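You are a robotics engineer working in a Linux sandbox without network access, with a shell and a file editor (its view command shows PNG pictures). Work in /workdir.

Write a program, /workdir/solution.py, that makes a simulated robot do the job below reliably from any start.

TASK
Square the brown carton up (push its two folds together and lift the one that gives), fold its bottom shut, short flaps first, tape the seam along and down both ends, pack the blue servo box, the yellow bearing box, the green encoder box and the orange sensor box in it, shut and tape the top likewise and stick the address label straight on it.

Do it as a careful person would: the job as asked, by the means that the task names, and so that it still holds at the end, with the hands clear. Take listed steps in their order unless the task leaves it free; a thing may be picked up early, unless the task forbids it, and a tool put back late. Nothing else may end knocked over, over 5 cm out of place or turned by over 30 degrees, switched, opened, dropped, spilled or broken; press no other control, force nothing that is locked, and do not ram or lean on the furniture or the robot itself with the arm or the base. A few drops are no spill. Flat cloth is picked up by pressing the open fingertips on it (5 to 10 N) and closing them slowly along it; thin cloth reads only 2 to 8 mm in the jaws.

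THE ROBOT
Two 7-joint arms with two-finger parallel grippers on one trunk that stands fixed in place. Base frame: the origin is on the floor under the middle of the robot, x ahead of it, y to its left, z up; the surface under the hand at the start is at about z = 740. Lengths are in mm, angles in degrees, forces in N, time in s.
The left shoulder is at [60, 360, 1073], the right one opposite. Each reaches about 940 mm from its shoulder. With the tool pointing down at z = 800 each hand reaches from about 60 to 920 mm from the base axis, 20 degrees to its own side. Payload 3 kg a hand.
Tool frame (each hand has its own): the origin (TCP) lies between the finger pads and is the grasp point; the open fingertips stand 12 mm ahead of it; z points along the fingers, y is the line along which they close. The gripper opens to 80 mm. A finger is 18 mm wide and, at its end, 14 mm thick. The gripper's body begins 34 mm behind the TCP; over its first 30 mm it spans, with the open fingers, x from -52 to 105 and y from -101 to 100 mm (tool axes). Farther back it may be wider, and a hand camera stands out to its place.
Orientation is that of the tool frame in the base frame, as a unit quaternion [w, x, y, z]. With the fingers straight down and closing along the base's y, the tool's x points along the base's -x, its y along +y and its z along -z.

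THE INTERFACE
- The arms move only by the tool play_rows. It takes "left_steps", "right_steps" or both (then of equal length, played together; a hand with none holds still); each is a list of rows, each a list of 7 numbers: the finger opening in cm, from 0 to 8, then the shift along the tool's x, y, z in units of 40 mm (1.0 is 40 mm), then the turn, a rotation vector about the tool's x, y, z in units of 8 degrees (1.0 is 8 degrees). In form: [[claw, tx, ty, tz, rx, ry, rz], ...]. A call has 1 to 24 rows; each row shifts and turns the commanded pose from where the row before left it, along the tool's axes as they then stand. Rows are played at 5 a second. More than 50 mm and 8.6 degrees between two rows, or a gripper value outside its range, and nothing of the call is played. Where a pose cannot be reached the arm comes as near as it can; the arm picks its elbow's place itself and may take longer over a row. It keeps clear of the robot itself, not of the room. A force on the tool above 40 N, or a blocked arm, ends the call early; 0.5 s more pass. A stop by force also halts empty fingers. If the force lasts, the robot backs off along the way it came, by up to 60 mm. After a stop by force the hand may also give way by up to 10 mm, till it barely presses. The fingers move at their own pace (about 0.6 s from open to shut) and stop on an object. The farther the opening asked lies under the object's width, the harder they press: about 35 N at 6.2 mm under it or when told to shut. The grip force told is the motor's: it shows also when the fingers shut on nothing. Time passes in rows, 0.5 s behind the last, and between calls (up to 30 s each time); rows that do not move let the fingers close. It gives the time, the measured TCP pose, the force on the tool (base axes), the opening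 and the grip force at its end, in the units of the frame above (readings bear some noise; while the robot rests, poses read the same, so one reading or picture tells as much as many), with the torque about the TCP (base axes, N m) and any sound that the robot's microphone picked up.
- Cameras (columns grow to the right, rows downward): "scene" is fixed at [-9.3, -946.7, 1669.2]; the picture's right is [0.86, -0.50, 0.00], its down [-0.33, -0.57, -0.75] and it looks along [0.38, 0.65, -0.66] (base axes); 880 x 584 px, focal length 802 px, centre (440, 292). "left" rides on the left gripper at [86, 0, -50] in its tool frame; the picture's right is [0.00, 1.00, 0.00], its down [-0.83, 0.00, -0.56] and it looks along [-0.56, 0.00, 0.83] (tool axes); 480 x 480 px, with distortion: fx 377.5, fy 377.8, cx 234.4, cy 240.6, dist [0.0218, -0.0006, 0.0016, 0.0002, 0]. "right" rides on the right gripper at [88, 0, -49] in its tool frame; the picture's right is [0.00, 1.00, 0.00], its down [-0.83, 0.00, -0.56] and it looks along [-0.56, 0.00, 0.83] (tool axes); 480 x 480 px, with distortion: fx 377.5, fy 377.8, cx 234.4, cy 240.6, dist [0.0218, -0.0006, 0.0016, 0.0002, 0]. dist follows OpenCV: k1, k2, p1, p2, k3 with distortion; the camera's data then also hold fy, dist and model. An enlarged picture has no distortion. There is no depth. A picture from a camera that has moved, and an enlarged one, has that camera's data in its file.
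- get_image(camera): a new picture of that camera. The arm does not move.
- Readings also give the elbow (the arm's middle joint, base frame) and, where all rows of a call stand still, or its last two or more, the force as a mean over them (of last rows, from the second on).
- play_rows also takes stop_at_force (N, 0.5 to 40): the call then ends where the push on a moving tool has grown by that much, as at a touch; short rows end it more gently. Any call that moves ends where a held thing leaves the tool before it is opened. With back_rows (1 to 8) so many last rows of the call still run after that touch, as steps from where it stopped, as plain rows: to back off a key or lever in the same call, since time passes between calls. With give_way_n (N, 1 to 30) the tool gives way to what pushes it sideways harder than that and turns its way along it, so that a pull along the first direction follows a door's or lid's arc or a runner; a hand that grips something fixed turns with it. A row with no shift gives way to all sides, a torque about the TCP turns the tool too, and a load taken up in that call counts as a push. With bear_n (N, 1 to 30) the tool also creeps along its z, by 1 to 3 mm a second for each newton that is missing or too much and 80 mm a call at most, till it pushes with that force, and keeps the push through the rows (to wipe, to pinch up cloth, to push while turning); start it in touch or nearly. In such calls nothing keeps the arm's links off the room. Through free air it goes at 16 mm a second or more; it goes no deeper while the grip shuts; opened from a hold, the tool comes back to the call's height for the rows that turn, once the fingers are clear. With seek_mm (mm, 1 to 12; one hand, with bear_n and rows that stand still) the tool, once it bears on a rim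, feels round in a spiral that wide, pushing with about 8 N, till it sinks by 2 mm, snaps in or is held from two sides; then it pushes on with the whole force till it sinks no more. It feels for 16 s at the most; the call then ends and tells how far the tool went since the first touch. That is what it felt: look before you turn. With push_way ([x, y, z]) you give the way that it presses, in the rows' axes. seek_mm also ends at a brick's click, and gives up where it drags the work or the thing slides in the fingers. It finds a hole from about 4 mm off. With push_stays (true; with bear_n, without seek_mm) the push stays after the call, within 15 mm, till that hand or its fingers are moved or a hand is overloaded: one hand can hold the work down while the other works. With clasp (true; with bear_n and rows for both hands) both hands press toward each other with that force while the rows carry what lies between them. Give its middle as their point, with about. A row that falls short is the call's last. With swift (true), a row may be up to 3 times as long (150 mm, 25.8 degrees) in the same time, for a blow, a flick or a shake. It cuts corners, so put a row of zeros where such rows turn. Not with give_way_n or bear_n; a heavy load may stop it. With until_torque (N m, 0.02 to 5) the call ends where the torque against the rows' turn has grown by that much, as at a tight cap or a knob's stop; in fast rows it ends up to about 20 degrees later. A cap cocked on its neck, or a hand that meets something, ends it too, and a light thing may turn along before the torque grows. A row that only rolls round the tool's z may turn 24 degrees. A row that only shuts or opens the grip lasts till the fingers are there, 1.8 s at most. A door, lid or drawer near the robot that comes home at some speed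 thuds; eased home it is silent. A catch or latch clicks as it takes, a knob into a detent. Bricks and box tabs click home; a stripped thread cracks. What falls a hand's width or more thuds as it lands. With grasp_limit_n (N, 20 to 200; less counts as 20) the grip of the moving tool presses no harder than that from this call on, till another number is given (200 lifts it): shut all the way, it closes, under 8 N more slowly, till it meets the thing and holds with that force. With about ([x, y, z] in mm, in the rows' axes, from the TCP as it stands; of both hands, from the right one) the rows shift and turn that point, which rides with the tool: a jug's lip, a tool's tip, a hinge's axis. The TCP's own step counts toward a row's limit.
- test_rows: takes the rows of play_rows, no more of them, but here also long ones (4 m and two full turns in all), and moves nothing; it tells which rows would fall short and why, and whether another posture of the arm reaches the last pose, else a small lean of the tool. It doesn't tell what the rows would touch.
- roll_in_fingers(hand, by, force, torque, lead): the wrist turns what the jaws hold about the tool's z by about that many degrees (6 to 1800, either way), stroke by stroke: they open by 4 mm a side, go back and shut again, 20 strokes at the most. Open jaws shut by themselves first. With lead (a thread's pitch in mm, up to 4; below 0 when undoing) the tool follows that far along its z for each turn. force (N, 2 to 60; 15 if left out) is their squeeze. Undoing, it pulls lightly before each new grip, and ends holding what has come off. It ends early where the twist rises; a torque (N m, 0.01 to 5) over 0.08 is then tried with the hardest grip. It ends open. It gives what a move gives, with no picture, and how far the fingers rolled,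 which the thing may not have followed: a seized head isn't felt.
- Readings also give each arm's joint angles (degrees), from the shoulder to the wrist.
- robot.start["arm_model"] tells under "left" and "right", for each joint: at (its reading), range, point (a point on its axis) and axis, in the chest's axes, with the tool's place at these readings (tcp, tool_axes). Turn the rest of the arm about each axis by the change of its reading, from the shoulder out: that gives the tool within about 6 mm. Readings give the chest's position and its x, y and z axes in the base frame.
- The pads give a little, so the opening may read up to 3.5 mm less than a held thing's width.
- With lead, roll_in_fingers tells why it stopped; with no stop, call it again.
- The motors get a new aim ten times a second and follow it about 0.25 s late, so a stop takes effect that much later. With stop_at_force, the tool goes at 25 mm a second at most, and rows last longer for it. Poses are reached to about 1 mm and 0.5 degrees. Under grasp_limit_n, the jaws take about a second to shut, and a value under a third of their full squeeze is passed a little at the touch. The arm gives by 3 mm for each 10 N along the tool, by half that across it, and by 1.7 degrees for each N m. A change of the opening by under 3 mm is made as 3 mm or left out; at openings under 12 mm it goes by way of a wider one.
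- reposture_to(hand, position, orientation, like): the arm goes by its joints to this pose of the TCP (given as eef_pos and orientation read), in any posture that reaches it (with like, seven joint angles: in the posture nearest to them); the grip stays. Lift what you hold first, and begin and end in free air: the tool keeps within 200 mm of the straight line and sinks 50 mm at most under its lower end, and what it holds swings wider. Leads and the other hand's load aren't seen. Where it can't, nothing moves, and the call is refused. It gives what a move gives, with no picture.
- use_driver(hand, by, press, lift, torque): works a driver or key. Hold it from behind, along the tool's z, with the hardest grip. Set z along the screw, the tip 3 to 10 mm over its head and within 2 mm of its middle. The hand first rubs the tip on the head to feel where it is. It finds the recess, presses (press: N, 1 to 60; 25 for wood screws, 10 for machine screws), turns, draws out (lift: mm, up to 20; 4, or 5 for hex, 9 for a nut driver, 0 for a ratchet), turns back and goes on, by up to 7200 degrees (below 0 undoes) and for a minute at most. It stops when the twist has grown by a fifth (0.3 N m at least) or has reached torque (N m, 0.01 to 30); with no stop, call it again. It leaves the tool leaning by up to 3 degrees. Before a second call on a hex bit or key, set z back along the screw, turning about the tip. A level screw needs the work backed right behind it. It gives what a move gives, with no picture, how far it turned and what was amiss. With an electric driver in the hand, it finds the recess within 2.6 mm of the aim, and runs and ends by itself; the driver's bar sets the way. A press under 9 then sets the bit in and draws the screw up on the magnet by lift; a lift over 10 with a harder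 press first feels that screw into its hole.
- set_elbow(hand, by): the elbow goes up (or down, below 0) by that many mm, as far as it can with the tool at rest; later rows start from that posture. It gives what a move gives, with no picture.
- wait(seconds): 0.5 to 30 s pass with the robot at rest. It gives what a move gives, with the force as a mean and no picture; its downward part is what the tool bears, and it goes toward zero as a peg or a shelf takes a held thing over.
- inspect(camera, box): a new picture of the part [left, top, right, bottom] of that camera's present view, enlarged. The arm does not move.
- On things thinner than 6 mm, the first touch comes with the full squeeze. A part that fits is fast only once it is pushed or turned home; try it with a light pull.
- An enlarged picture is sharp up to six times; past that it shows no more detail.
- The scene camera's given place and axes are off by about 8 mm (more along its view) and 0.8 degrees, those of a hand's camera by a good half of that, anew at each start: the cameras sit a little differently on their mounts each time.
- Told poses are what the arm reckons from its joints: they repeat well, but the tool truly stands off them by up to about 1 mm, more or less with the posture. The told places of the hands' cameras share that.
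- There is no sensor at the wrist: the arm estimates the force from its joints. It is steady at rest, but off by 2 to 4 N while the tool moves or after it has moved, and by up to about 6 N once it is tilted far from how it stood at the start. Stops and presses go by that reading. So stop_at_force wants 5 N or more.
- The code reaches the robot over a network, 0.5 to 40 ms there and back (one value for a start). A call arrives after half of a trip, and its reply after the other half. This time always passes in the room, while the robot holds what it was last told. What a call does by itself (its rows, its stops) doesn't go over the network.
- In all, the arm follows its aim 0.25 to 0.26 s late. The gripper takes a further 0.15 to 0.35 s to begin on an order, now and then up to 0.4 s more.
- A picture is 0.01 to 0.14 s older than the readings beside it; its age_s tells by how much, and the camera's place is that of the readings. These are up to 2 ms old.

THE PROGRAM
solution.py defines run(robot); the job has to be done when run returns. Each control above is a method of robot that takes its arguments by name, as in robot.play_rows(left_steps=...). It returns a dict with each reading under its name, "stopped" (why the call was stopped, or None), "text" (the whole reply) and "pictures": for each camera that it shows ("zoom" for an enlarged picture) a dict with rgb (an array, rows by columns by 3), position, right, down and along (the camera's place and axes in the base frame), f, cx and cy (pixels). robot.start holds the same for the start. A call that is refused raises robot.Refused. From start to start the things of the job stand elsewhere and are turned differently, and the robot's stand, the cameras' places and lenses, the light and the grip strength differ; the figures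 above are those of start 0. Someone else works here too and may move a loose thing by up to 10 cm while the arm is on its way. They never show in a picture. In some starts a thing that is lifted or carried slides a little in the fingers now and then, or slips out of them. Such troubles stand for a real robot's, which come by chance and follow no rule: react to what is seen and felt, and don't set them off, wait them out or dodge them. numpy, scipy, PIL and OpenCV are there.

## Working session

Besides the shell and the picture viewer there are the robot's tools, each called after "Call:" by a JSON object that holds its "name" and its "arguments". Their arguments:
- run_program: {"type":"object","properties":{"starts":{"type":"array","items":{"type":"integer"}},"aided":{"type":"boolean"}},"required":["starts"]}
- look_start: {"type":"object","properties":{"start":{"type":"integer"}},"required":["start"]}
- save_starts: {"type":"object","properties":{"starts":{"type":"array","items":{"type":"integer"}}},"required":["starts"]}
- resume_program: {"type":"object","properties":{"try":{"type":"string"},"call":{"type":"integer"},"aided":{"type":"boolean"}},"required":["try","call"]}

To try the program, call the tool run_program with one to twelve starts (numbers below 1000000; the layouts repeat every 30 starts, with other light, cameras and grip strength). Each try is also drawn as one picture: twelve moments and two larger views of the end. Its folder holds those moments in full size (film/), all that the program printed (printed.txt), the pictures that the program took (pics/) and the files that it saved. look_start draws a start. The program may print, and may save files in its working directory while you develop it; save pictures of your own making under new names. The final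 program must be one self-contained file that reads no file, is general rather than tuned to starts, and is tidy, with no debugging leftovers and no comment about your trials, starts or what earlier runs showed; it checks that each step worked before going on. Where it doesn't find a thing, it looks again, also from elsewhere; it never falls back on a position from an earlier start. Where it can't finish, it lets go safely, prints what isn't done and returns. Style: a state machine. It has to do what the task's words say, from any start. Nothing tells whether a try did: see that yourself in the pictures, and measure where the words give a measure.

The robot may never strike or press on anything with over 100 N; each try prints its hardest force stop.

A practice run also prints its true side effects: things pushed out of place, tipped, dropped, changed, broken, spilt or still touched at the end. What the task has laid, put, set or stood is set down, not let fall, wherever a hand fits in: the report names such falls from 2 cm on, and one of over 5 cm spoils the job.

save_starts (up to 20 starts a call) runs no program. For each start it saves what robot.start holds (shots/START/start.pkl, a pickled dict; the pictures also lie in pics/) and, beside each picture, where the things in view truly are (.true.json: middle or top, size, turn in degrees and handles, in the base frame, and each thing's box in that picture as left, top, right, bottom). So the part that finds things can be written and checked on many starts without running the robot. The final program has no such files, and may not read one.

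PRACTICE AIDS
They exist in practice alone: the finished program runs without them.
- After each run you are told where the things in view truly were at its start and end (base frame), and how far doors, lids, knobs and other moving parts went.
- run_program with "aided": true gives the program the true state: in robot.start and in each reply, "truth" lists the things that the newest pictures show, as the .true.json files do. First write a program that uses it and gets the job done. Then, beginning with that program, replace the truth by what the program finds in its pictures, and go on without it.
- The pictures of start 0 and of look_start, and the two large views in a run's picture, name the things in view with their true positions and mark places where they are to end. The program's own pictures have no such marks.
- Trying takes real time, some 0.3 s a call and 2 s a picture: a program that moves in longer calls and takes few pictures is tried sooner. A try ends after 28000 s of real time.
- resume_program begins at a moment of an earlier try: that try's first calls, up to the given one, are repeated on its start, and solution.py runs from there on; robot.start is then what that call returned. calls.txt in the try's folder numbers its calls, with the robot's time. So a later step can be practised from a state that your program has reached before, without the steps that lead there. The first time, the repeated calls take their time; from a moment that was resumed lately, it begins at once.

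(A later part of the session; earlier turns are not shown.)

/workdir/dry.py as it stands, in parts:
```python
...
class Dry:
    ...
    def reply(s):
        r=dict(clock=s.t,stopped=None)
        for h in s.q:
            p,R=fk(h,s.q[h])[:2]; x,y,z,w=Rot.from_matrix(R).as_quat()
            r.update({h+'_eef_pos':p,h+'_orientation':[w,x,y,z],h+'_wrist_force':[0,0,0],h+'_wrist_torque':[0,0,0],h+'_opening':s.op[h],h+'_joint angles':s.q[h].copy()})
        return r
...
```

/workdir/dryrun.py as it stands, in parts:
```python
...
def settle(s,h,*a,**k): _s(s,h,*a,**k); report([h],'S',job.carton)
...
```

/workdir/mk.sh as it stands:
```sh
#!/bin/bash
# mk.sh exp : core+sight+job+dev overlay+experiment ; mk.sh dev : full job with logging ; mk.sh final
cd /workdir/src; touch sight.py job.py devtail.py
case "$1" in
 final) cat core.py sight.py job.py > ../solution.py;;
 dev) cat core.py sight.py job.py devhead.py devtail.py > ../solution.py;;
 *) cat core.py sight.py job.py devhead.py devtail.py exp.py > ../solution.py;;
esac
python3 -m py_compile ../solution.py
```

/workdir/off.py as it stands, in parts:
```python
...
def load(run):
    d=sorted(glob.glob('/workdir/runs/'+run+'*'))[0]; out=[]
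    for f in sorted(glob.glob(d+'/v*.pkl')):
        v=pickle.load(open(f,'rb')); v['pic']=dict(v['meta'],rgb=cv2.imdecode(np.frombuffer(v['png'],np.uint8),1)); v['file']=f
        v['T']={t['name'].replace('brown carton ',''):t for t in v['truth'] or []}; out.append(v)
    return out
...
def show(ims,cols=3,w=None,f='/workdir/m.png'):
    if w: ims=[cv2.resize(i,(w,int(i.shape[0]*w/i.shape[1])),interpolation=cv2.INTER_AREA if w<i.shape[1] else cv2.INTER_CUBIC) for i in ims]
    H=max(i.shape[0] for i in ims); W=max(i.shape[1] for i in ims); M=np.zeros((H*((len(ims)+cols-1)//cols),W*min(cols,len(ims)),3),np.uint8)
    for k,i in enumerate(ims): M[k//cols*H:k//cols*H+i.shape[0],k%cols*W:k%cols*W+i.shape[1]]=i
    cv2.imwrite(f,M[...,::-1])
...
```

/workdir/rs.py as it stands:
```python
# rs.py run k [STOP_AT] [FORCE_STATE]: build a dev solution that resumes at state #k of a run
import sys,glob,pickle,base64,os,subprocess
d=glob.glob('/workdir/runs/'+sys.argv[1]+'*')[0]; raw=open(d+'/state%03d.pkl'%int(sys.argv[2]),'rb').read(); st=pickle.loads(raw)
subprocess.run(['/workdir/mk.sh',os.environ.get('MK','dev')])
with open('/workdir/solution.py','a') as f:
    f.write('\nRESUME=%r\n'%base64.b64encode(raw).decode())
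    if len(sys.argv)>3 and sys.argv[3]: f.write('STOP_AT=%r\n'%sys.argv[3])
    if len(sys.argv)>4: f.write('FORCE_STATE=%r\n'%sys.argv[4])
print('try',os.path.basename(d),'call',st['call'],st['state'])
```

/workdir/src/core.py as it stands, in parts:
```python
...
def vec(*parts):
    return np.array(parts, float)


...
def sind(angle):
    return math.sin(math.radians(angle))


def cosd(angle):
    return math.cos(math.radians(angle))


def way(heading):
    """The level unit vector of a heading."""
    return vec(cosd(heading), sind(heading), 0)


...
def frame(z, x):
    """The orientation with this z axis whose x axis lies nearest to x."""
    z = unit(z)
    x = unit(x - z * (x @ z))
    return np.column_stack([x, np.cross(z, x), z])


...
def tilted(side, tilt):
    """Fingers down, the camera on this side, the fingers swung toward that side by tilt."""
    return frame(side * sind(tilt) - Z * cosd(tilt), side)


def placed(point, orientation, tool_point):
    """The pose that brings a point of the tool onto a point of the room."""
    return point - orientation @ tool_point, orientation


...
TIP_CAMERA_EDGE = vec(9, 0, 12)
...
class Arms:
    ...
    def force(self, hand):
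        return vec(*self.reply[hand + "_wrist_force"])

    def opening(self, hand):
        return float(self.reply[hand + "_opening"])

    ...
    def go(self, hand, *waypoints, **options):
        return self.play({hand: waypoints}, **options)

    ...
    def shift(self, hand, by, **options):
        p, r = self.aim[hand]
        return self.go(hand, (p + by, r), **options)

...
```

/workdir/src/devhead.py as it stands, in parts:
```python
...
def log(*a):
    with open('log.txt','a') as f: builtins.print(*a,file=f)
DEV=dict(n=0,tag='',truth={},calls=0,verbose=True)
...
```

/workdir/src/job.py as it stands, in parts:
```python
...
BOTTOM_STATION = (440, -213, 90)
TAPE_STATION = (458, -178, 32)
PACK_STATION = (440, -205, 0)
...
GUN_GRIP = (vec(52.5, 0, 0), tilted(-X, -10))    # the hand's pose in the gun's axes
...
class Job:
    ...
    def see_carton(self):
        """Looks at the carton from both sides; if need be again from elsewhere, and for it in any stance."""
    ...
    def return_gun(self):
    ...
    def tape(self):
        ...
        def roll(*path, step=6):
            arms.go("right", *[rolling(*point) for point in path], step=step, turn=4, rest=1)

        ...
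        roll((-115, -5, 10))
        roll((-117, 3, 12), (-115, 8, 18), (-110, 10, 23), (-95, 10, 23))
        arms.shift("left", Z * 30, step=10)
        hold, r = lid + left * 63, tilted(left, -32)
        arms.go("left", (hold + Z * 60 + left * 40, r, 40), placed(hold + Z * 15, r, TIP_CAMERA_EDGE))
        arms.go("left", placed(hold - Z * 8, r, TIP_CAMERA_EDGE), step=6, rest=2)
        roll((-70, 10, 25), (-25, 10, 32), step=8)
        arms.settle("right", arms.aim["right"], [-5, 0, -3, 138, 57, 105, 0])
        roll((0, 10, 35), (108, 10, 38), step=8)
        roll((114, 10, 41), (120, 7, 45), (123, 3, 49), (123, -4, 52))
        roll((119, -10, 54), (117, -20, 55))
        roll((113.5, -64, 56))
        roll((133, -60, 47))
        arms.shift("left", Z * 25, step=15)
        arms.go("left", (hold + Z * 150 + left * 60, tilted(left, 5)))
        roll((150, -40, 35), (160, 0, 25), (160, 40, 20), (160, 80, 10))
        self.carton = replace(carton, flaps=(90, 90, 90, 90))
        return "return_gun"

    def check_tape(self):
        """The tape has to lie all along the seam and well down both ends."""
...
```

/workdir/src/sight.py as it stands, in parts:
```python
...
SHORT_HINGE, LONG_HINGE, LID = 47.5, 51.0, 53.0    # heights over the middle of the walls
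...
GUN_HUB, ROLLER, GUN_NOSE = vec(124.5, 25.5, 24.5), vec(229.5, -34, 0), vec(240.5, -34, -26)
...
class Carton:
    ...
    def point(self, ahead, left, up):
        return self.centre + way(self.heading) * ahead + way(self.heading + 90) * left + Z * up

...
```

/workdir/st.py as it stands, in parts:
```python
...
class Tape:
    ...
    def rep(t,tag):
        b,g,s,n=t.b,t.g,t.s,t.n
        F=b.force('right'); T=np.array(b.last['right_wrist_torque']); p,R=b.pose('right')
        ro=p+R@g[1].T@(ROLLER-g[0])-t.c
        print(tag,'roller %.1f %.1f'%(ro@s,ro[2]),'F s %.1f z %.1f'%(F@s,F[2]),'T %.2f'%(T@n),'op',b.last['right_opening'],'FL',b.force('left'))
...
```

View /workdir/m.png

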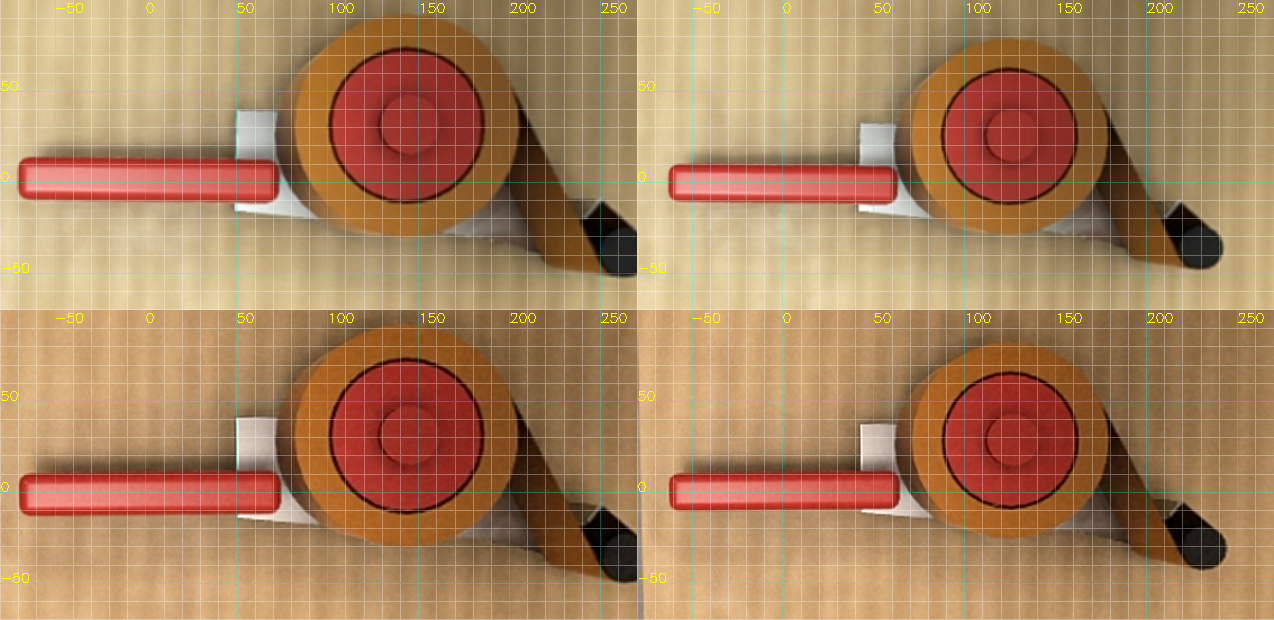

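```bash
cd /workdir && for s in 18 19 2 15 3; do echo "#### $s"; awk '/^== #[0-9]+ tape/{c++} c==1' runs/060_start$s/log.txt | grep -E 'roll:|heard|TAPE' | cut -c1-100 | head -24; grep TAPE runs/060_start$s/log.txt | awk '{printf "%s ", $3} NR%4==0{print ""}'; done
```

```text
#### 18
313.0 roll:1101 r [ 572 -109 1054] e [-0.3 -0.2 -0.8] F [ 2.9  2.7 -7.8] op 22.0 q [-26, 29, 37, 106
  ?? heard rip
314.4 roll:1101 r [ 558 -117 1054] e [ 1.4  0.5 -0.1] F [ 5.9  4.8 -5.7] op 22.1 q [-28, 26, 37, 109
316.7 roll:1101 r [ 558 -117 1099] e [1.  0.6 0.7] F [ 5.4  4.6 -6. ] op 22.1 q [-29, 22, 38, 108, 5
320.0 roll:1101 r [ 506 -149 1110] e [ 0.4 -0.5  0.6] F [ 3.2  2.8 -1.9] op 22.0 q [-35, 10, 38, 120
  ?? heard snap, rip
  ?? heard rip, rip
329.7 roll:1101 r [ 424 -200 1102] e [-0.  -0.2  0.8] F [ 2.9  4.4 -2.2] op 22.0 q [-39, -5, 33, 136
  ?? heard rip, rip, rip
336.2 roll:1101 r [ 296 -279 1094] e [-0.2 -0.1  0.5] F [ 3.   3.9 -2.9] op 22.0 q [-21, -21, -2, 15
  ?? heard rip
339.6 roll:1101 r [ 252 -306 1056] e [-0.7 -0.8 -0.2] F [ 0.7  2.1 -4.8] op 22.0 q [-22, -21, -8, 16
341.3 roll:1101 r [ 251 -306 1033] e [-1.  -0.7 -0.2] F [ 0.5  2.1 -5.8] op 22.7 q [-22, -17, -9, 16
343.6 roll:1101 r [ 252 -305  987] e [-1.4 -1.4  0.1] F [-0.7  3.7 -5.2] op 23.2 q [-21, -8, -9, 162
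345.1 roll:1101 r [ 254 -304 1010] e [ 0.1 -0.4 -0.1] F [ 3.   3.8 -6. ] op 23.2 q [-21, -13, -8, 16
356.4 roll:1101 r [ 324 -261 1184] e [ 0.1 -0.3  0.1] F [ 3.2  4.1 -5.6] op 22.0 q [-21, -24, 2, 143
  ?? heard snap
  TAPE v31 #####################
  TAPE v31 .....###
  TAPE v32 #####################
  TAPE v32 ###.....
##################### .....### ##################### ###..... 
##################### ......## ##################### ##...... 
##################### ######## ##################### ##...... 
##################### ######## ##################### ##...... 
##################### ######## ##################### ##...... 
#### 19
268.2 roll:1101 r [ 574 -109 1054] e [-0.1  0.3 -0.1] F [ 2.2  2.1 -2.1] op 22.0 q [-26, 29, 37, 106
  ?? heard rip
269.6 roll:1101 r [ 560 -118 1054] e [0.9 0.6 0.4] F [ 6.3  4.8 -2.6] op 22.0 q [-28, 27, 37, 109, 5
271.9 roll:1101 r [ 560 -118 1099] e [1.3 0.5 0.5] F [ 4.7  3.  -3.6] op 22.3 q [-29, 22, 38, 108, 5
275.3 roll:1101 r [ 508 -149 1110] e [0.6 0.4 0.6] F [2.6 3.4 0.4] op 22.0 q [-35, 10, 38, 120, 62, 
  ?? heard snap, rip
  ?? heard rip, rip
285.0 roll:1101 r [ 425 -200 1102] e [0.5 0.2 0.2] F [3.2 3.2 1.2] op 22.0 q [-40, -5, 33, 136, 62, 
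  ?? heard rip, rip, rip
291.6 roll:1101 r [ 297 -278 1094] e [-0.3 -0.2  0.4] F [3.  3.7 1.4] op 22.0 q [-12, -22, -11, 155,
  ?? heard rip
295.0 roll:1101 r [ 253 -305 1056] e [-0.5 -0.7 -0.1] F [ 0.2  1.  -1.4] op 22.0 q [-14, -22, -17, 1
296.7 roll:1101 r [ 252 -305 1033] e [-0.5 -1.1 -0.1] F [-1.4  0.4  0.2] op 22.9 q [-13, -18, -18, 1
299.1 roll:1101 r [ 253 -305  987] e [-1.3 -1.  -0.1] F [-0.3 -0.1 -0.9] op 23.2 q [-12, -9, -18, 16
300.6 roll:1101 r [ 255 -304 1010] e [-0.9 -0.3  0.2] F [ 1.5  2.5 -3.3] op 23.2 q [-12, -14, -17, 1
311.9 roll:1101 r [ 325 -261 1184] e [-0.4  0.3 -0.1] F [ 1.   2.1 -3.4] op 22.0 q [-11, -24, -6, 14
  ?? heard snap
  TAPE v27 ################...##
  TAPE v27 ......##
  TAPE v28 #####################
  TAPE v28 ###.....
################...## ......## ##################### ###..... 
################...## ######## ##################### ###..... 
################...## ######## ##################### ###..... 
################...## ######## ##################### ###..... 
################...## ######## ##################### ###..... 
#### 2
271.3 roll:1101 r [ 563 -104 1054] e [ 0.3  0.  -0.6] F [-2.7 -1.5 -1.9] op 22.0 q [-26, 29, 38, 106
  ?? heard rip
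272.7 roll:1101 r [ 548 -113 1054] e [1.5 0.5 0.2] F [ 2.4  2.5 -0.5] op 22.3 q [-28, 26, 38, 110, 5
  ?? heard rip, rip
275.0 roll:1101 r [ 548 -113 1099] e [ 0.8  0.2 -0. ] F [ 0.1  0.3 -3.8] op 22.3 q [-29, 22, 39, 109
  ?? heard rip
278.3 roll:1101 r [ 498 -146 1110] e [ 0.7 -0.1  1.8] F [-0.7 -0.7  7. ] op 22.0 q [-36, 10, 39, 120
  ?? heard rip, rip
287.9 roll:1101 r [ 416 -200 1102] e [ 0.3 -0.   1.5] F [-1.2  0.6  5.1] op 22.0 q [-40, -5, 34, 136
  ?? heard rip, rip, rip
294.6 roll:1101 r [ 291 -282 1094] e [-0.5 -0.3  0.7] F [-2.2 -0.7  5.1] op 22.0 q [-11, -22, -11, 1
297.9 roll:1101 r [ 248 -310 1056] e [-0.9 -0.4 -0.1] F [-3.  -3.5 -0.8] op 22.0 q [-14, -22, -18, 1
299.6 roll:1101 r [ 247 -310 1033] e [-1.2 -0.4 -0.3] F [-5.2 -3.4 -1.4] op 22.6 q [-13, -18, -18, 1
302.0 roll:1101 r [ 248 -310  987] e [-1.2 -0.5  0.1] F [-5.6 -2.5 -1. ] op 23.2 q [-11, -9, -18, 16
303.5 roll:1101 r [ 250 -309 1010] e [-0.1 -0.3  0.3] F [-3.7 -2.4 -4. ] op 23.2 q [-12, -13, -18, 1
314.2 roll:1101 r [ 318 -264 1184] e [-0.2 -0.  -0.6] F [-4.6 -0.5 -2.3] op 22.0 q [-10, -24, -7, 14
  ?? heard snap
  TAPE v27 #####################
  TAPE v27 ########
  TAPE v28 #####################
  TAPE v28 ........
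##################### ######## ##################### ........ 
#################.### ######## ##################### ........ 
##################### ######## ##################### ........ 
#################..## ######## ##################### ###..... 
##################### ######## ##################### ##...... 
#### 15
263.9 roll:1101 r [ 572 -106 1054] e [ 0.5  0.6 -0.2] F [-1.4 -0.4 -1.9] op 21.8 q [-26, 30, 38, 105
  ?? heard rip
265.2 roll:1101 r [ 558 -115 1054] e [1.3 0.5 0.2] F [4.5 2.3 0. ] op 22.2 q [-28, 27, 38, 109, 56, 
  ?? heard rip
267.5 roll:1101 r [ 558 -115 1099] e [ 1.  -0.2  0.9] F [ 2.7  1.5 -1.2] op 22.2 q [-29, 22, 39, 108
  ?? heard rip
270.9 roll:1101 r [ 506 -147 1110] e [0.6 0.1 2.2] F [-0.2  1.8  9.2] op 21.8 q [-35, 10, 39, 120, 6
  ?? heard rip, rip
280.5 roll:1101 r [ 424 -198 1102] e [ 0.4 -0.2  1.7] F [-1.3  1.   7.4] op 21.8 q [-40, -5, 34, 136
  ?? heard rip, rip, rip
287.1 roll:1101 r [ 297 -278 1094] e [-0.4  0.1  1.3] F [-1.2 -0.3  6.5] op 21.8 q [-19, -21, -3, 15
  ?? heard rip
290.4 roll:1101 r [ 253 -305 1056] e [-1.  -0.8 -0.2] F [-3.7 -1.6  0. ] op 21.8 q [-21, -21, -10, 1
  ?? heard rip
292.1 roll:1101 r [ 252 -306 1033] e [-1.4 -1.5 -0.8] F [-4.1 -1.5 -0.4] op 22.6 q [-20, -17, -10, 1
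  ?? heard rip
294.4 roll:1101 r [ 253 -305  987] e [-1.8 -1.3 -0.1] F [-4.  -2.9 -0.2] op 22.9 q [-19, -8, -10, 16
296.2 roll:1101 r [ 255 -304 1010] e [-0.5 -0.5 -0.1] F [-1.3  0.3 -0.3] op 22.9 q [-20, -13, -9, 16
307.4 roll:1101 r [ 324 -261 1184] e [-0.4 -0.4 -0.2] F [-1.7 -0.5 -0.7] op 22.2 q [-20, -24, 2, 143
  TAPE v27 #################.###
  TAPE v27 ########
  TAPE v28 #####################
  TAPE v28 ########
#################.### ######## ##################### ######## 
#### 3
299.1 roll:1101 r [ 572 -106 1054] e [-0.2  0.1 -0. ] F [ 0.6 -4.5 -3. ] op 21.9 q [-26, 30, 38, 105
  ?? heard rip
300.4 roll:1101 r [ 558 -115 1054] e [1.7 0.7 0.2] F [ 5.3 -1.5 -3.3] op 22.1 q [-28, 27, 38, 109, 5
  ?? heard rip
302.7 roll:1101 r [ 558 -115 1099] e [ 0.8 -0.2  0.4] F [ 5.5 -1.  -3.3] op 22.1 q [-29, 23, 39, 108
  ?? heard rip
306.1 roll:1101 r [ 506 -147 1110] e [0.6 0.2 1.4] F [ 1.6 -3.5  3. ] op 21.9 q [-35, 11, 39, 120, 6
  ?? heard rip, rip
315.6 roll:1101 r [ 424 -199 1102] e [ 0.5 -0.6  1.2] F [ 1.2 -5.4  2.8] op 21.9 q [-40, -4, 34, 135
  ?? heard rip, rip, rip
322.1 roll:1101 r [ 297 -280 1094] e [-0.2 -0.3  0.7] F [-0.2 -4.2  1.8] op 21.9 q [-12, -21, -10, 1
325.5 roll:1101 r [ 254 -307 1056] e [-0.9 -0.7  0.3] F [ 0.9 -4.4 -2.6] op 21.9 q [-14, -21, -17, 1
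  ?? heard rip
327.2 roll:1101 r [ 253 -308 1033] e [-1.3 -1.5  0.4] F [-3.4 -6.1 -2.2] op 22.1 q [-13, -17, -17, 1
  ?? heard rip
329.5 roll:1101 r [ 254 -307  987] e [-1.4 -1.2  0.2] F [-4.2 -7.3 -3.7] op 22.6 q [-12, -8, -17, 16
331.0 roll:1101 r [ 256 -306 1010] e [-0.  -0.2  0.2] F [-0.2 -4.7 -5.3] op 22.6 q [-12, -13, -16, 1
341.5 roll:1101 r [ 325 -262 1184] e [-0.5  0.1 -0. ] F [ 0.5 -3.2 -4. ] op 22.1 q [-11, -24, -6, 14
  TAPE v31 #####################
  TAPE v31 ########
  TAPE v32 #####################
  TAPE v32 ########
  ?? heard thud
##################### ######## ##################### ######## 
...............###### ######## ..............####### .......# 
```

```bash
cd /workdir && cp src/job.py old/job_060.py && cp src/sight.py old/sight_060.py && cp src/core.py old/core_060.py && python3 dryrun.py 2>&1 | head -70
python3 - <<'E'
import re
s=open('/workdir/src/job.py').read()
s=s.replace("TAPE_STATION = (458, -178, 32)","TAPE_STATION = (458, -178, 40)")
s=s.replace("""        roll((0, 10, 35), (108, 10, 38), step=8)
        roll((114, 10, 41), (120, 7, 45), (123, 3, 49), (123, -4, 52))
        roll((119, -10, 54), (117, -20, 55))
        roll((113.5, -64, 56))
        roll((133, -60, 47))
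""","""        roll((0, 8, 35), (108, 7, 45), step=8)
        roll((114, 7, 52), (120, 5, 62), (124, 1, 74), (124, -4, 84))
        roll((122, -10, 88), (121, -20, 88))
        roll((119, -52, 82))
        roll((133, -48, 70))
""")
open('/workdir/src/job.py','w').write(s)
E
echo ---------; python3 dryrun.py 2>&1 | head -90
```

```text
== calibrate t=0
  calibrate:789 r [ 484.  114. 1076.] q [23, 16, 23, 100, 15, 65, 110] lim=9
== slide_flat t=38
== square t=56
  square:874 l [440.   4. 766.] q [45, 29, -2, 131, 2, 20, -48] board=11 feed=-4
  square:876 l [440.  -8. 754.] q [46, 32, -1, 129, 2, 19, -47] board=0 feed=0
  square:876 r [ 440. -411.  755.] q [-55, 28, 38, 148, -77, 25, -36] gun=6
  square:877 l [440. -22. 754.] q [47, 33, -1, 127, 2, 20, -46] board=0 feed=14
  square:877 r [ 440. -401.  755.] q [-54, 28, 38, 148, -77, 25, -35] gun=6
  square:880 l [440. -17. 754.] q [46, 33, -1, 128, 1, 20, -46] board=0
  square:880 r [ 440. -395.  804.] q [-60, 17, 47, 154, -59, 24, -48] gun=12
  square:880 l [ 440. -106.  757.] q [37, 39, 13, 120, 8, 11, -52] arms=52 board=-8
  square:880 r [ 440. -353.  913.] q [-67, -15, 86, 151, -39, 54, -43] arms=52 DRIFT
  square:885 l [ 450.  130. 1050.] q [15, -18, 12, 143, 21, 51, -77] board=-13
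  square:891 r [ 440. -266.  865.] q [-84, -26, 116, 144, -22, 52, -43]  DRIFT
  square:893 r [ 440. -375.  916.] q [-66, -18, 82, 153, -39, 50, -46]  DRIFT
  square:894 r [ 440. -390.  976.] q [-48, -26, 62, 153, -31, 53, -59]  DRIFT
== stand_bottom_up t=95
  clasp_and_turn:925 r [ 420. -395.  862.] q [-24, 33, -11, 132, 59, 103, -5] gun=12
  clasp_and_turn:926 r [ 420. -381.  862.] q [-23, 32, -10, 134, 60, 102, -5] gun=12
  clasp_and_turn:929 l [479. -92. 920.] q [7, 31, 26, 126, 113, 67, 92] feed=14
  clasp_and_turn:933 l [479. -92. 891.] q [8, 35, 25, 124, 113, 67, 90] board=10 feed=2
  clasp_and_turn:933 r [ 479. -334.  891.] q [-14, 30, -11, 131, 69, 102, 91] gun=2
  clasp_and_turn:934 l [479. -80. 891.] q [6, 35, 25, 126, 112, 68, 90] board=5 feed=-8
  clasp_and_turn:934 r [ 479. -346.  891.] q [-15, 30, -11, 130, 68, 103, 91] gun=-4
== fold_both_short_flaps t=131
  fold_both_short_flaps:986 l [440. -79. 906.] q [41, 19, 9, 120, -4, 41, 52] arms=58
  fold_both_short_flaps:986 r [ 440. -347.  906.] q [-25, -12, 29, 159, 11, 32, -6] arms=58
== steer t=155
== fold_long_flaps t=172
  fold_long_flaps:1030 l [ 432. -137.  932.] q [44, 17, 9, 127, -2, 14, -5] arms=49
  fold_long_flaps:1030 r [ 484. -219.  932.] q [7, 0, 6, 141, 27, 51, -129] arms=49
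  fold_long_flaps:1032 l [ 381.  -55. 1064.] q [41, -12, 11, 141, 9, 30, -13] arms=47
  fold_long_flaps:1032 r [ 535. -301. 1064.] q [1, -5, -1, 124, 19, 73, -129] arms=47
== take_gun t=190
  take_gun:1071 r [ 406. -556.  769.] q [-51, 21, 19, 158, 6, -6, -44] gun=3
  take_gun:1076 r [ 522. -545.  919.] q [-12, 32, -4, 98, -14, 98, -17] gun=3
== tape t=206
  roll:1101 r [ 572. -107. 1054.] q [-26, 29, 38, 106, 55, 91, 42] arms=53
  roll:1101 r [ 558. -116. 1054.] q [-28, 27, 37, 109, 55, 92, 40] arms=52
  roll:1101 r [ 558. -116. 1099.] q [-28, 22, 38, 108, 58, 95, 43] arms=52
  roll:1101 r [ 506. -148. 1110.] q [-33, 10, 36, 120, 62, 100, 25] arms=38
  tape:1115 l [ 380. -227.  960.] q [69, 28, -6, 97, -6, 57, 98] arms=37
  tape:1117 l [ 425. -126.  954.] q [45, 13, 10, 135, 13, 1, -17] arms=45
  roll:1101 r [ 424. -199. 1102.] q [-37, -4, 31, 136, 62, 109, 8] arms=25
  tape:1120 Sr [ 424. -199. 1102.] q [-4, -4, -2, 136, 61, 107, 9] arms=25 carton=-53
  roll:1101 r [ 297. -279. 1094.] q [-12, -21, -11, 154, 46, 114, -3] arms=25
  roll:1101 r [ 253. -306. 1056.] q [-14, -21, -17, 161, 38, 112, -24] butt=51 arms=58
  roll:1101 r [ 252. -306. 1033.] q [-13, -17, -17, 161, 38, 110, -30] butt=41
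  roll:1101 r [ 253. -306.  987.] q [-12, -8, -17, 161, 38, 104, -38] butt=39 arms=55
  roll:1101 r [ 255. -305. 1010.] q [-13, -13, -16, 161, 38, 106, -26] butt=43 arms=56
  roll:1101 r [ 325. -261. 1184.] q [-11, -24, -6, 143, 52, 122, 36] butt=52
== return_gun t=263
  return_gun:1084 r [ 406. -556.  770.] q [-51, 21, 22, 158, 18, -5, -54] gun=3
  return_gun:1087 r [ 444. -552. 1040.] q [-13, -8, -9, 130, -11, 76, -23] gun=3
== check_tape t=283
== stand_upright t=293
  clasp_and_turn:925 l [421. -76. 883.] q [20, 24, 22, 142, 150, 67, 66] board=6
  clasp_and_turn:925 r [ 530. -256.  882.] q [-9, 44, -1, 103, 54, 111, 90] leaf=-8
  clasp_and_turn:926 l [428. -88. 883.] q [20, 25, 22, 139, 151, 66, 66] board=6
  clasp_and_turn:926 r [ 523. -244.  882.] q [-8, 43, 0, 105, 54, 110, 90] leaf=-8
  clasp_and_turn:929 l [ 418. -113.  888.] q [27, 25, 15, 133, 129, 60, -12] board=13
  clasp_and_turn:929 r [ 419. -296.  886.] q [-22, 24, -1, 143, 68, 95, -13] leaf=-5
== stand_upright t=328
  clasp_and_turn:924 Sl [ 459.  -63. 1067.] q [13, 6, 17, 132, 102, 72, 110] lim=8
  clasp_and_turn:925 l [459. -99. 877.] q [16, 35, 17, 122, 105, 70, 90] board=12 feed=11
  clasp_and_turn:929 r [ 417. -297.  834.] q [-19, 26, -2, 145, 72, 84, -12] gun=12
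  clasp_and_turn:933 l [ 417. -113.  821.] q [25, 36, 15, 128, 127, 63, -13] board=7
  clasp_and_turn:933 r [ 417. -297.  821.] q [-19, 29, -2, 144, 72, 84, -13] gun=0
  clasp_and_turn:934 l [ 417. -102.  821.] q [24, 35, 15, 130, 127, 64, -13] board=7
---------
== calibrate t=0
  calibrate:789 r [ 484.  114. 1076.] q [23, 16, 23, 100, 15, 65, 110] lim=9
== slide_flat t=38
== square t=56
  square:874 l [440.   4. 766.] q [45, 29, -2, 131, 2, 20, -48] board=11 feed=-4
  square:876 l [440.  -8. 754.] q [46, 32, -1, 129, 2, 19, -47] board=0 feed=0
  square:876 r [ 440. -411.  755.] q [-55, 28, 38, 148, -77, 25, -36] gun=6
  square:877 l [440. -22. 754.] q [47, 33, -1, 127, 2, 20, -46] board=0 feed=14
  square:877 r [ 440. -401.  755.] q [-54, 28, 38, 148, -77, 25, -35] gun=6
  square:880 l [440. -17. 754.] q [46, 33, -1, 128, 1, 20, -46] board=0
  square:880 r [ 440. -395.  804.] q [-60, 17, 47, 154, -59, 24, -48] gun=12
  square:880 l [ 440. -106.  757.] q [37, 39, 13, 120, 8, 11, -52] arms=52 board=-8
  square:880 r [ 440. -353.  913.] q [-67, -15, 86, 151, -39, 54, -43] arms=52 DRIFT
  square:885 l [ 450.  130. 1050.] q [15, -18, 12, 143, 21, 51, -77] board=-13
  square:891 r [ 440. -266.  865.] q [-84, -26, 116, 144, -22, 52, -43]  DRIFT
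  square:893 r [ 440. -375.  916.] q [-66, -18, 82, 153, -39, 50, -46]  DRIFT
  square:894 r [ 440. -390.  976.] q [-48, -26, 62, 153, -31, 53, -59]  DRIFT
== stand_bottom_up t=95
  clasp_and_turn:925 r [ 420. -395.  862.] q [-24, 33, -11, 132, 59, 103, -5] gun=12
  clasp_and_turn:926 r [ 420. -381.  862.] q [-23, 32, -10, 134, 60, 102, -5] gun=12
  clasp_and_turn:929 l [479. -92. 920.] q [7, 31, 26, 126, 113, 67, 92] feed=14
  clasp_and_turn:933 l [479. -92. 891.] q [8, 35, 25, 124, 113, 67, 90] board=10 feed=2
  clasp_and_turn:933 r [ 479. -334.  891.] q [-14, 30, -11, 131, 69, 102, 91] gun=2
  clasp_and_turn:934 l [479. -80. 891.] q [6, 35, 25, 126, 112, 68, 90] board=5 feed=-8
  clasp_and_turn:934 r [ 479. -346.  891.] q [-15, 30, -11, 130, 68, 103, 91] gun=-4
== fold_both_short_flaps t=131
  fold_both_short_flaps:986 l [440. -79. 906.] q [41, 19, 9, 120, -4, 41, 52] arms=58
  fold_both_short_flaps:986 r [ 440. -347.  906.] q [-25, -12, 29, 159, 11, 32, -6] arms=58
== steer t=155
== fold_long_flaps t=172
  fold_long_flaps:1030 l [ 427. -141.  932.] q [40, 17, 12, 127, -16, 15, 16] arms=49
  fold_long_flaps:1030 r [ 489. -215.  932.] q [7, 2, 6, 138, 24, 53, -134] arms=49
  fold_long_flaps:1032 l [ 365.  -67. 1064.] q [38, -13, 17, 141, 3, 29, 2] arms=47
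  fold_long_flaps:1032 r [ 551. -289. 1064.] q [2, -1, 0, 119, 18, 76, -135] arms=47
== take_gun t=190
  take_gun:1071 r [ 406. -556.  769.] q [-51, 21, 19, 158, 6, -6, -44] gun=3
  take_gun:1076 r [ 522. -545.  919.] q [-12, 32, -4, 98, -14, 98, -17] gun=3
== tape t=206
  tape:1108 l [ 388. -237. 1001.] q [70, 28, -8, 90, -4, 64, 104] arms=28
  tape:1109 l [ 388. -237.  930.] q [70, 33, -8, 93, -4, 56, 105] arms=31
  tape:1110 r [ 566.  -88. 1124.] q [-25, 28, 40, 98, 53, 100, 48] arms=48
  roll:1101 r [ 561.  -91. 1054.] q [-23, 33, 37, 101, 50, 96, 42] arms=32
  roll:1101 r [ 548. -102. 1054.] q [-24, 30, 37, 104, 50, 96, 41] arms=33
  roll:1101 r [ 548. -102. 1099.] q [-25, 26, 37, 103, 53, 100, 44] arms=34
  roll:1101 r [ 502. -141. 1110.] q [-31, 15, 36, 115, 57, 104, 26] arms=38
  tape:1115 l [ 388. -237.  960.] q [70, 31, -8, 92, -4, 60, 105] arms=31
  tape:1117 l [ 418. -131.  954.] q [55, 13, -3, 135, -17, 1, 19] arms=45
  roll:1101 r [ 427. -204. 1102.] q [-36, 1, 31, 130, 55, 112, 7] arms=25
  tape:1120 Sr [ 427. -204. 1102.] q [-3, 1, -1, 130, 56, 112, 7] arms=25 carton=-53
  roll:1101 r [ 298. -312. 1080.] q [-12, -13, -12, 148, 38, 118, -17] arms=24
  roll:1101 r [ 231. -369.  972.] q [-16, 3, -20, 154, 25, 110, -76] butt=42 arms=59
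  roll:1101 r [ 231. -369.  944.] q [-16, 10, -20, 153, 26, 107, -83] butt=41
  roll:1101 r [ 236. -364.  930.] q [-15, 12, -19, 152, 27, 105, -78] butt=44
  roll:1101 r [ 238. -363.  968.] q [-14, 2, -20, 154, 26, 108, -61] butt=43
  roll:1101 r [ 338. -279. 1184.] q [-9, -16, -7, 135, 46, 127, 31] butt=46
== return_gun t=269
  return_gun:1084 r [ 406. -556.  770.] q [-51, 21, 22, 158, 18, -5, -54] gun=3
  return_gun:1087 r [ 444. -552. 1040.] q [-13, -8, -9, 130, -11, 76, -23] gun=3
== check_tape t=288
== stand_upright t=299
  clasp_and_turn:924 Sl [ 384.  -55. 1073.] q [4, -20, 47, 152, 164, 47, 91] lim=0
  clasp_and_turn:925 l [407. -83. 883.] q [1, 29, 42, 144, 161, 66, 52] lim=0 board=6
  clasp_and_turn:925 r [ 540. -245.  882.] q [-7, 49, 0, 95, 49, 116, 92] leaf=-48
  clasp_and_turn:926 l [416. -93. 883.] q [2, 31, 42, 141, 161, 64, 51] lim=3 board=7
  clasp_and_turn:926 r [ 531. -235.  882.] q [-6, 47, 0, 97, 50, 114, 91] leaf=-45
  clasp_and_turn:929 l [ 418. -113.  888.] q [12, 28, 30, 132, 127, 55, -15] lim=2 board=14
  clasp_and_turn:929 r [ 419. -296.  886.] q [-22, 24, -1, 143, 68, 95, -13] leaf=-36
== stand_upright t=333
  clasp_and_turn:924 Sl [ 459.  -63. 1067.] q [13, 6, 17, 132, 102, 72, 110] lim=8
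  clasp_and_turn:925 l [459. -99. 877.] q [16, 35, 17, 122, 105, 70, 90] board=12 feed=11
  clasp_and_turn:929 r [ 417. -297.  834.] q [-19, 26, -2, 145, 72, 84, -12] gun=12
  clasp_and_turn:933 l [ 417. -113.  821.] q [25, 36, 15, 128, 127, 63, -13] board=7
  clasp_and_turn:933 r [ 417. -297.  821.] q [-19, 29, -2, 144, 72, 84, -13] gun=0
  clasp_and_turn:934 l [ 417. -102.  821.] q [24, 35, 15, 130, 127, 64, -13] board=7
  clasp_and_turn:934 r [ 417. -308.  821.] q [-20, 29, -3, 143, 71, 84, -13] gun=0
== spread_long_flaps t=368
  spread_long_flaps:1046 l [ 440. -145.  917.] q [49, 21, 3, 118, 16, 30, -51] arms=54
  spread_long_flaps:1046 r [ 440. -265.  917.] q [1, -11, 10, 158, 31, 34, -104] arms=54
== count_boxes t=385
== pick_box t=385
   grip ['green'] side -2 width 62
  pick_box:1195 r [350. 181. 779.] q [77, 38, -13, 114, -60, 29, -56] board=10
  pick_box:1202 r [350. 181. 839.] q [76, 30, -10, 117, -56, 33, -62] board=10
== stow_box t=409
== count_boxes t=433
== pick_box t=445
   grip ['blue'] side -2 width 70
== stow_box t=466
== count_boxes t=495
== pick_box t=507
```

```bash
cd /workdir && cp old/job_060.py src/job.py && grep -n '^== ' runs/060_start19/log.txt | head -24 && cat > src/exp.py <<'E'
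def experiment(job,state):
    arms, carton, lid = job.arms, job.carton, job.carton.point(0, 0, LID)
    toward, left = -way(carton.heading), way(carton.heading + 90)
    def rolling(along, up, lean, aside=0):
        shaft = -Z * cosd(lean) - toward * sind(lean)
        axes = frame(-left, shaft)
        return lid + toward * along + Z * up - left * aside + axes @ (GUN_GRIP[0] - ROLLER), axes @ GUN_GRIP[1]
    def roll(*path, step=6, rest=1, **k):
        arms.go("right", *[rolling(*point) for point in path], step=step, turn=4, rest=rest, **k)
        F=arms.force('right'); T=vec(*arms.reply['right_wrist_torque'])
        log('  R',path[-1],'Ft %.1f Fz %.1f'%(F@toward,F[2]),'T %.2f'%(T@left),'op',arms.opening('right'))
    clear = rolling(-140, 110, 10, 130)
    arms.go("right", clear)
    arms.settle("right", clear, [-35, 30, 36, 95, 57, 100, 55])
    for lean in (-12,10,35,56,80,56,35,10,-12,10): roll((-140,110,lean,130),step=40,rest=3)
    hold, r = lid + toward * 92 + Z * 12, tilted(toward, -8)
    arms.settle("left", (hold + Z * 150 + left * 60, r), [55, 25, -15, 105, 10, 55, 80])
    arms.go("left", (hold + Z * 110, r, 56), (hold + Z * 65, r))
    arms.go("left", (hold - Z * 6, r), step=10, rest=2)
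    arms.go("right", rolling(-140, 70, 10), rolling(-138, 20, 10))
    roll((-132, -50, 10), step=15)
    roll((-114, -50, 10))
    roll((-110, -5, 10))
    roll((-113, 3, 12), (-113, 8, 18), (-110, 9, 23), (-95, 9, 23))
    arms.shift("left", Z * 30, step=10)
    hold, r = lid + left * 63, tilted(left, -32)
    arms.go("left", (hold + Z * 60 + left * 40, r, 40), placed(hold + Z * 15, r, TIP_CAMERA_EDGE))
    arms.go("left", placed(hold - Z * 8, r, TIP_CAMERA_EDGE), step=6, rest=2)
    roll((-70, 9, 25), (-25, 8, 32), step=8)
    arms.settle("right", arms.aim["right"], [-5, 0, -3, 138, 57, 105, 0])
    roll((0, 8, 35), (108, 8, 38), step=8)
    def corner(a): roll((114, 9, 41,a), (120, 7, 45,a), (123, 3, 49,a), (124, -4, 52,a))
    def away(a): roll((133, -60, 47,a)); roll((150, -40, 35,a), (160, 0, 25,a), (160, 40, 20,a), (160, 80, 0,a),step=15)
    def onto(a): roll((80,30,36,a),step=20); roll((80,8,36,a),(108,8,38,a))
    corner(0)
    roll((129,-12,54),(131,-56,56)); roll((114,-56,56),step=20); away(0)
    onto(54); corner(54)
    roll((127,-8,55,54)); roll((111,-62,58,54),step=30); away(54)
    onto(-54); corner(-54)
    roll((127,-8,58,-54),(130,-30,60,-54)); roll((117,-30,60,-54),step=20); roll((126,-56,62,-54)); roll((111,-56,62,-54),step=20); away(-54)
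    arms.shift("left", Z * 25, step=15)
    arms.go("left", (hold + Z * 150 + left * 60, tilted(left, 5)))
    job.carton = replace(carton, flaps=(90, 90, 90, 90))
    job.return_gun(); job.see_carton(); DEV['tag']='check_tape'; job.check_tape()
E
grep -n "== #.* tape" runs/060_start19/log.txt | head -1; MK=exp python3 rs.py 060_start19 16
```

```text
1:== #1 calibrate t=0 call 0 cpu 1
17:== #2 survey t=34 call 20 cpu 15
24:== #3 slide_flat t=56 call 24 cpu 20
31:== #4 survey t=71 call 32 cpu 20
37:== #5 square t=78 call 36 cpu 21
55:== #6 survey t=112 call 50 cpu 21
61:== #7 stand_bottom_up t=120 call 54 cpu 22
76:== #8 survey t=146 call 65 cpu 22
82:== #9 fold_both_short_flaps t=162 call 69 cpu 25
91:== #10 survey t=181 call 76 cpu 25
97:== #11 steer t=188 call 80 cpu 27
104:== #12 survey t=203 call 88 cpu 27
110:== #13 fold_long_flaps t=210 call 92 cpu 29
119:== #14 survey t=226 call 99 cpu 29
125:== #15 take_gun t=233 call 103 cpu 32
137:== #16 tape t=254 call 116 cpu 32
166:== #17 return_gun t=312 call 140 cpu 32
173:== #18 survey t=324 call 145 cpu 33
179:== #19 check_tape t=333 call 149 cpu 36
189:== #20 take_gun t=343 call 156 cpu 37
201:== #21 tape t=361 call 168 cpu 38
231:== #22 return_gun t=421 call 192 cpu 38
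238:== #23 survey t=433 call 197 cpu 38
244:== #24 check_tape t=442 call 201 cpu 42
137:== #16 tape t=254 call 116 cpu 32
try 060_start19 call 116 tape
```

Call:
{"name": "resume_program", "arguments": {"try": "060_start19", "call": 116, "aided": true}}

```text
start 19: the program ran to its end; ended at 400 s after 66 calls; force stops 0; side effects: none; picture: runs/061_start19/film.png
truly, at the start (base frame, mm): brown carton middle [380.0, -169.0, 742.0], turned -79.0 degrees; blue servo box middle [452.0, 161.0, 769.0], turned -107.0 degrees; brown carton inside top [336.0, -177.0, 823.0], turned -79.0 degrees; yellow bearing box middle [425.0, 70.0, 763.0], turned -107.0 degrees; green encoder box middle [370.0, 185.0, 766.0], turned -107.0 degrees; orange sensor box middle [343.0, 94.0, 767.0], turned -107.0 degrees; address label middle [583.0, 136.0, 815.0], turned -98.0 degrees; brown carton back top flap middle [500.0, -308.0, 751.0], turned to 0.0 degrees (shut 90.0, open 0.0); brown carton back wall middle [411.0, -326.0, 751.0], turned to 178.0 degrees (shut 90.0, open 0.0); brown carton front top flap middle [469.0, -151.0, 742.0], turned to 0.0 degrees (shut 90.0, open 0.0); brown carton left top flap middle [460.0, -122.0, 748.0], turned to 0.0 degrees (shut 90.0, open 0.0); label feeder middle [628.0, 130.0, 777.0], turned -98.0 degrees; brown carton left wall middle [374.0, -139.0, 748.0], turned to 2.0 degrees (shut 90.0, open 0.0); brown carton back bottom flap middle [321.0, -343.0, 751.0], turned to 0.0 degrees (shut 90.0, open 0.0); brown carton front bottom flap middle [290.0, -187.0, 742.0], turned to 0.0 degrees (shut 90.0, open 0.0); brown carton left bottom flap middle [288.0, -156.0, 748.0], turned to 0.0 degrees (shut 90.0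, open 0.0)
truly, at the end (base frame, mm): brown carton middle [416.0, -109.0, 871.0], turned -148.0 degrees; blue servo box middle [452.0, 161.0, 769.0], turned -107.0 degrees; brown carton inside top [459.0, -179.0, 916.0], turned -148.0 degrees; yellow bearing box middle [425.0, 70.0, 763.0], turned -107.0 degrees; green encoder box middle [370.0, 185.0, 766.0], turned -107.0 degrees; orange sensor box middle [343.0, 94.0, 767.0], turned -107.0 degrees; address label middle [583.0, 136.0, 815.0], turned -98.0 degrees; brown carton left bottom flap middle [520.0, -142.0, 918.0], turned to 90.0 degrees (shut 90.0, open 0.0); brown carton right bottom flap middle [398.0, -216.0, 918.0], turned to 90.0 degrees (shut 90.0, open 0.0); brown carton back bottom flap middle [480.0, -214.0, 922.0], turned to 89.9 degrees (shut 90.0, open 0.0); brown carton front bottom flap middle [438.0, -144.0, 922.0], turned to 90.3 degrees (shut 90.0, open 0.0); brown carton left wall middle [554.0, -121.0, 871.0], turned to 89.8 degrees (shut 90.0, open 0.0); brown carton right wall middle [364.0, -238.0, 871.0], turned to 89.8 degrees (shut 90.0, open 0.0); brown carton back wall middle [502.0, -249.0, 871.0], turned to 90.2 degrees (shut 90.0, open 0.0); brown carton left top flap middle [554.0, -121.0, 784.0], turned to -0.0 degrees (shut 90.0, open 0.0); brown carton right top flap middle [364.0, -238.0, 784.0], turned to -0.0 degrees (shut 90.0, open 0.0)
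truly, parts that move: brown carton back top flap turns from 90 (shut) to 0 (open) degrees: 0 at the start, -0.1 to 1.8 on the way, 1.1 at the end; brown carton back wall turns from 90 (shut) to 0 (open) degrees: 178 at the start, 45 to 178 on the way, 90.2 at the end; brown carton front top flap turns from 90 (shut) to 0 (open) degrees: 0 at the start, -0.5 to 1.7 on the way, 0.5 at the end; brown carton left top flap turns from 90 (shut) to 0 (open) degrees: 0 at the start, 0 to 0 on the way, -0 at the end; brown carton left wall turns from 90 (shut) to 0 (open) degrees: 2 at the start, 2 to 135 on the way, 89.8 at the end; brown carton back bottom flap turns from 90 (shut) to 0 (open) degrees: 0 at the start, 0 to 90.3 on the way, 89.9 at the end; brown carton front bottom flap turns from 90 (shut) to 0 (open) degrees: 0 at the start, 0 to 90.3 on the way, 90.3 at the end; brown carton left bottom flap turns from 90 (shut) to 0 (open) degrees: 0 at the start, 0 to 141.8 on the way, 90 at the end
check_tape: the tape falls short
```

```bash
cd /workdir && grep -E '^  (R|\?\?|TAPE)' runs/061_start19/log.txt | cut -c1-100; cat > t4.py <<'E'
from off import *
import off
ims=[]
for run in sys.argv[1:]:
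    for v in [v for v in load(run) if v['tag']=='check_tape'][:2]: ims.append(np.ascontiguousarray(np.rot90(v['pic']['rgb'],2))[110:])
show(ims,4,330 if len(ims)>2 else 600)
E
python3 t4.py 061_start19
```

```text
  R (-140, 110, -12, 130) Ft -1.7 Fz -2.5 T -0.06 op 22.0
  R (-140, 110, 10, 130) Ft -2.2 Fz -2.6 T 0.12 op 22.0
  R (-140, 110, 35, 130) Ft -3.3 Fz -1.8 T 0.33 op 22.0
  R (-140, 110, 56, 130) Ft -3.2 Fz -1.7 T 0.23 op 22.0
  R (-140, 110, 80, 130) Ft -2.7 Fz -1.5 T 0.19 op 22.0
  R (-140, 110, 56, 130) Ft -1.5 Fz -2.0 T 0.30 op 22.0
  R (-140, 110, 35, 130) Ft -0.7 Fz -3.9 T 0.15 op 22.0
  R (-140, 110, 10, 130) Ft -1.3 Fz -2.9 T -0.01 op 22.0
  R (-140, 110, -12, 130) Ft -1.8 Fz -1.1 T -0.06 op 22.0
  R (-140, 110, 10, 130) Ft -2.7 Fz -2.4 T 0.15 op 22.0
  R (-132, -50, 10) Ft -2.9 Fz -2.0 T 0.24 op 22.0
  ?? heard rip
  R (-114, -50, 10) Ft -8.6 Fz -2.7 T -0.57 op 22.3
  ?? heard rip
  R (-110, -5, 10) Ft -7.2 Fz -4.2 T -0.53 op 22.6
  ?? heard rip
  R (-95, 9, 23) Ft -5.3 Fz 4.6 T -0.36 op 22.0
  ?? heard rip, rip
  R (-25, 8, 32) Ft -5.2 Fz 4.7 T -0.25 op 22.0
  ?? heard rip, rip, rip
  R (108, 8, 38) Ft -4.9 Fz 4.8 T -0.42 op 22.0
  ?? heard rip
  R (124, -4, 52, 0) Ft -1.4 Fz -1.6 T 0.52 op 22.0
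  R (131, -56, 56) Ft -3.0 Fz -0.3 T 0.39 op 22.0
  R (114, -56, 56) Ft 2.2 Fz -2.8 T 0.78 op 23.5
  R (133, -60, 47, 0) Ft -2.4 Fz -4.1 T 0.15 op 23.5
  R (160, 80, 0, 0) Ft -2.1 Fz -2.4 T 0.00 op 22.0
  R (80, 30, 36, 54) Ft -2.6 Fz -1.8 T 0.22 op 22.0
  R (108, 8, 38, 54) Ft -4.7 Fz 4.3 T -0.58 op 22.0
  R (124, -4, 52, 54) Ft 9.1 Fz 18.5 T -0.41 op 22.0
  R (127, -8, 55, 54) Ft -4.1 Fz -1.0 T 0.38 op 22.0
  R (111, -62, 58, 54) Ft 2.5 Fz -1.5 T 0.68 op 23.8
  R (133, -60, 47, 54) Ft -2.6 Fz -4.1 T 0.16 op 23.8
  ?? heard snap
  R (160, 80, 0, 54) Ft -1.2 Fz -2.6 T -0.04 op 22.0
  R (80, 30, 36, -54) Ft -2.2 Fz -2.3 T 0.22 op 22.0
  R (108, 8, 38, -54) Ft -5.2 Fz 3.0 T -0.57 op 22.3
  ?? the right upper arm leant on something, up to 11 N 
  R (124, -4, 52, -54) Ft 1.4 Fz 32.4 T -0.07 op 22.0
  ?? the right upper arm leant on something, up to 15 N 
  R (130, -30, 60, -54) Ft -10.5 Fz 5.7 T 1.34 op 32.8
  ?? the right upper arm leant on something, up to 8 N 
  R (117, -30, 60, -54) Ft -1.8 Fz -1.6 T 0.17 op 29.9
  ?? the right upper arm leant on something, up to 9 N 
  R (126, -56, 62, -54) Ft -10.2 Fz 0.0 T 0.93 op 30.7
  ?? the right upper arm leant on something, up to 7 N 
  R (111, -56, 62, -54) Ft -0.9 Fz -1.5 T 0.13 op 28.4
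  R (133, -60, 47, -54) Ft -1.5 Fz -4.2 T 0.09 op 27.3
  R (160, 80, 0, -54) Ft -1.8 Fz -2.9 T 0.03 op 22.0
  TAPE v27 ################...##
  TAPE v27 ########
  TAPE v28 #####################
  TAPE v28 ###.....
```

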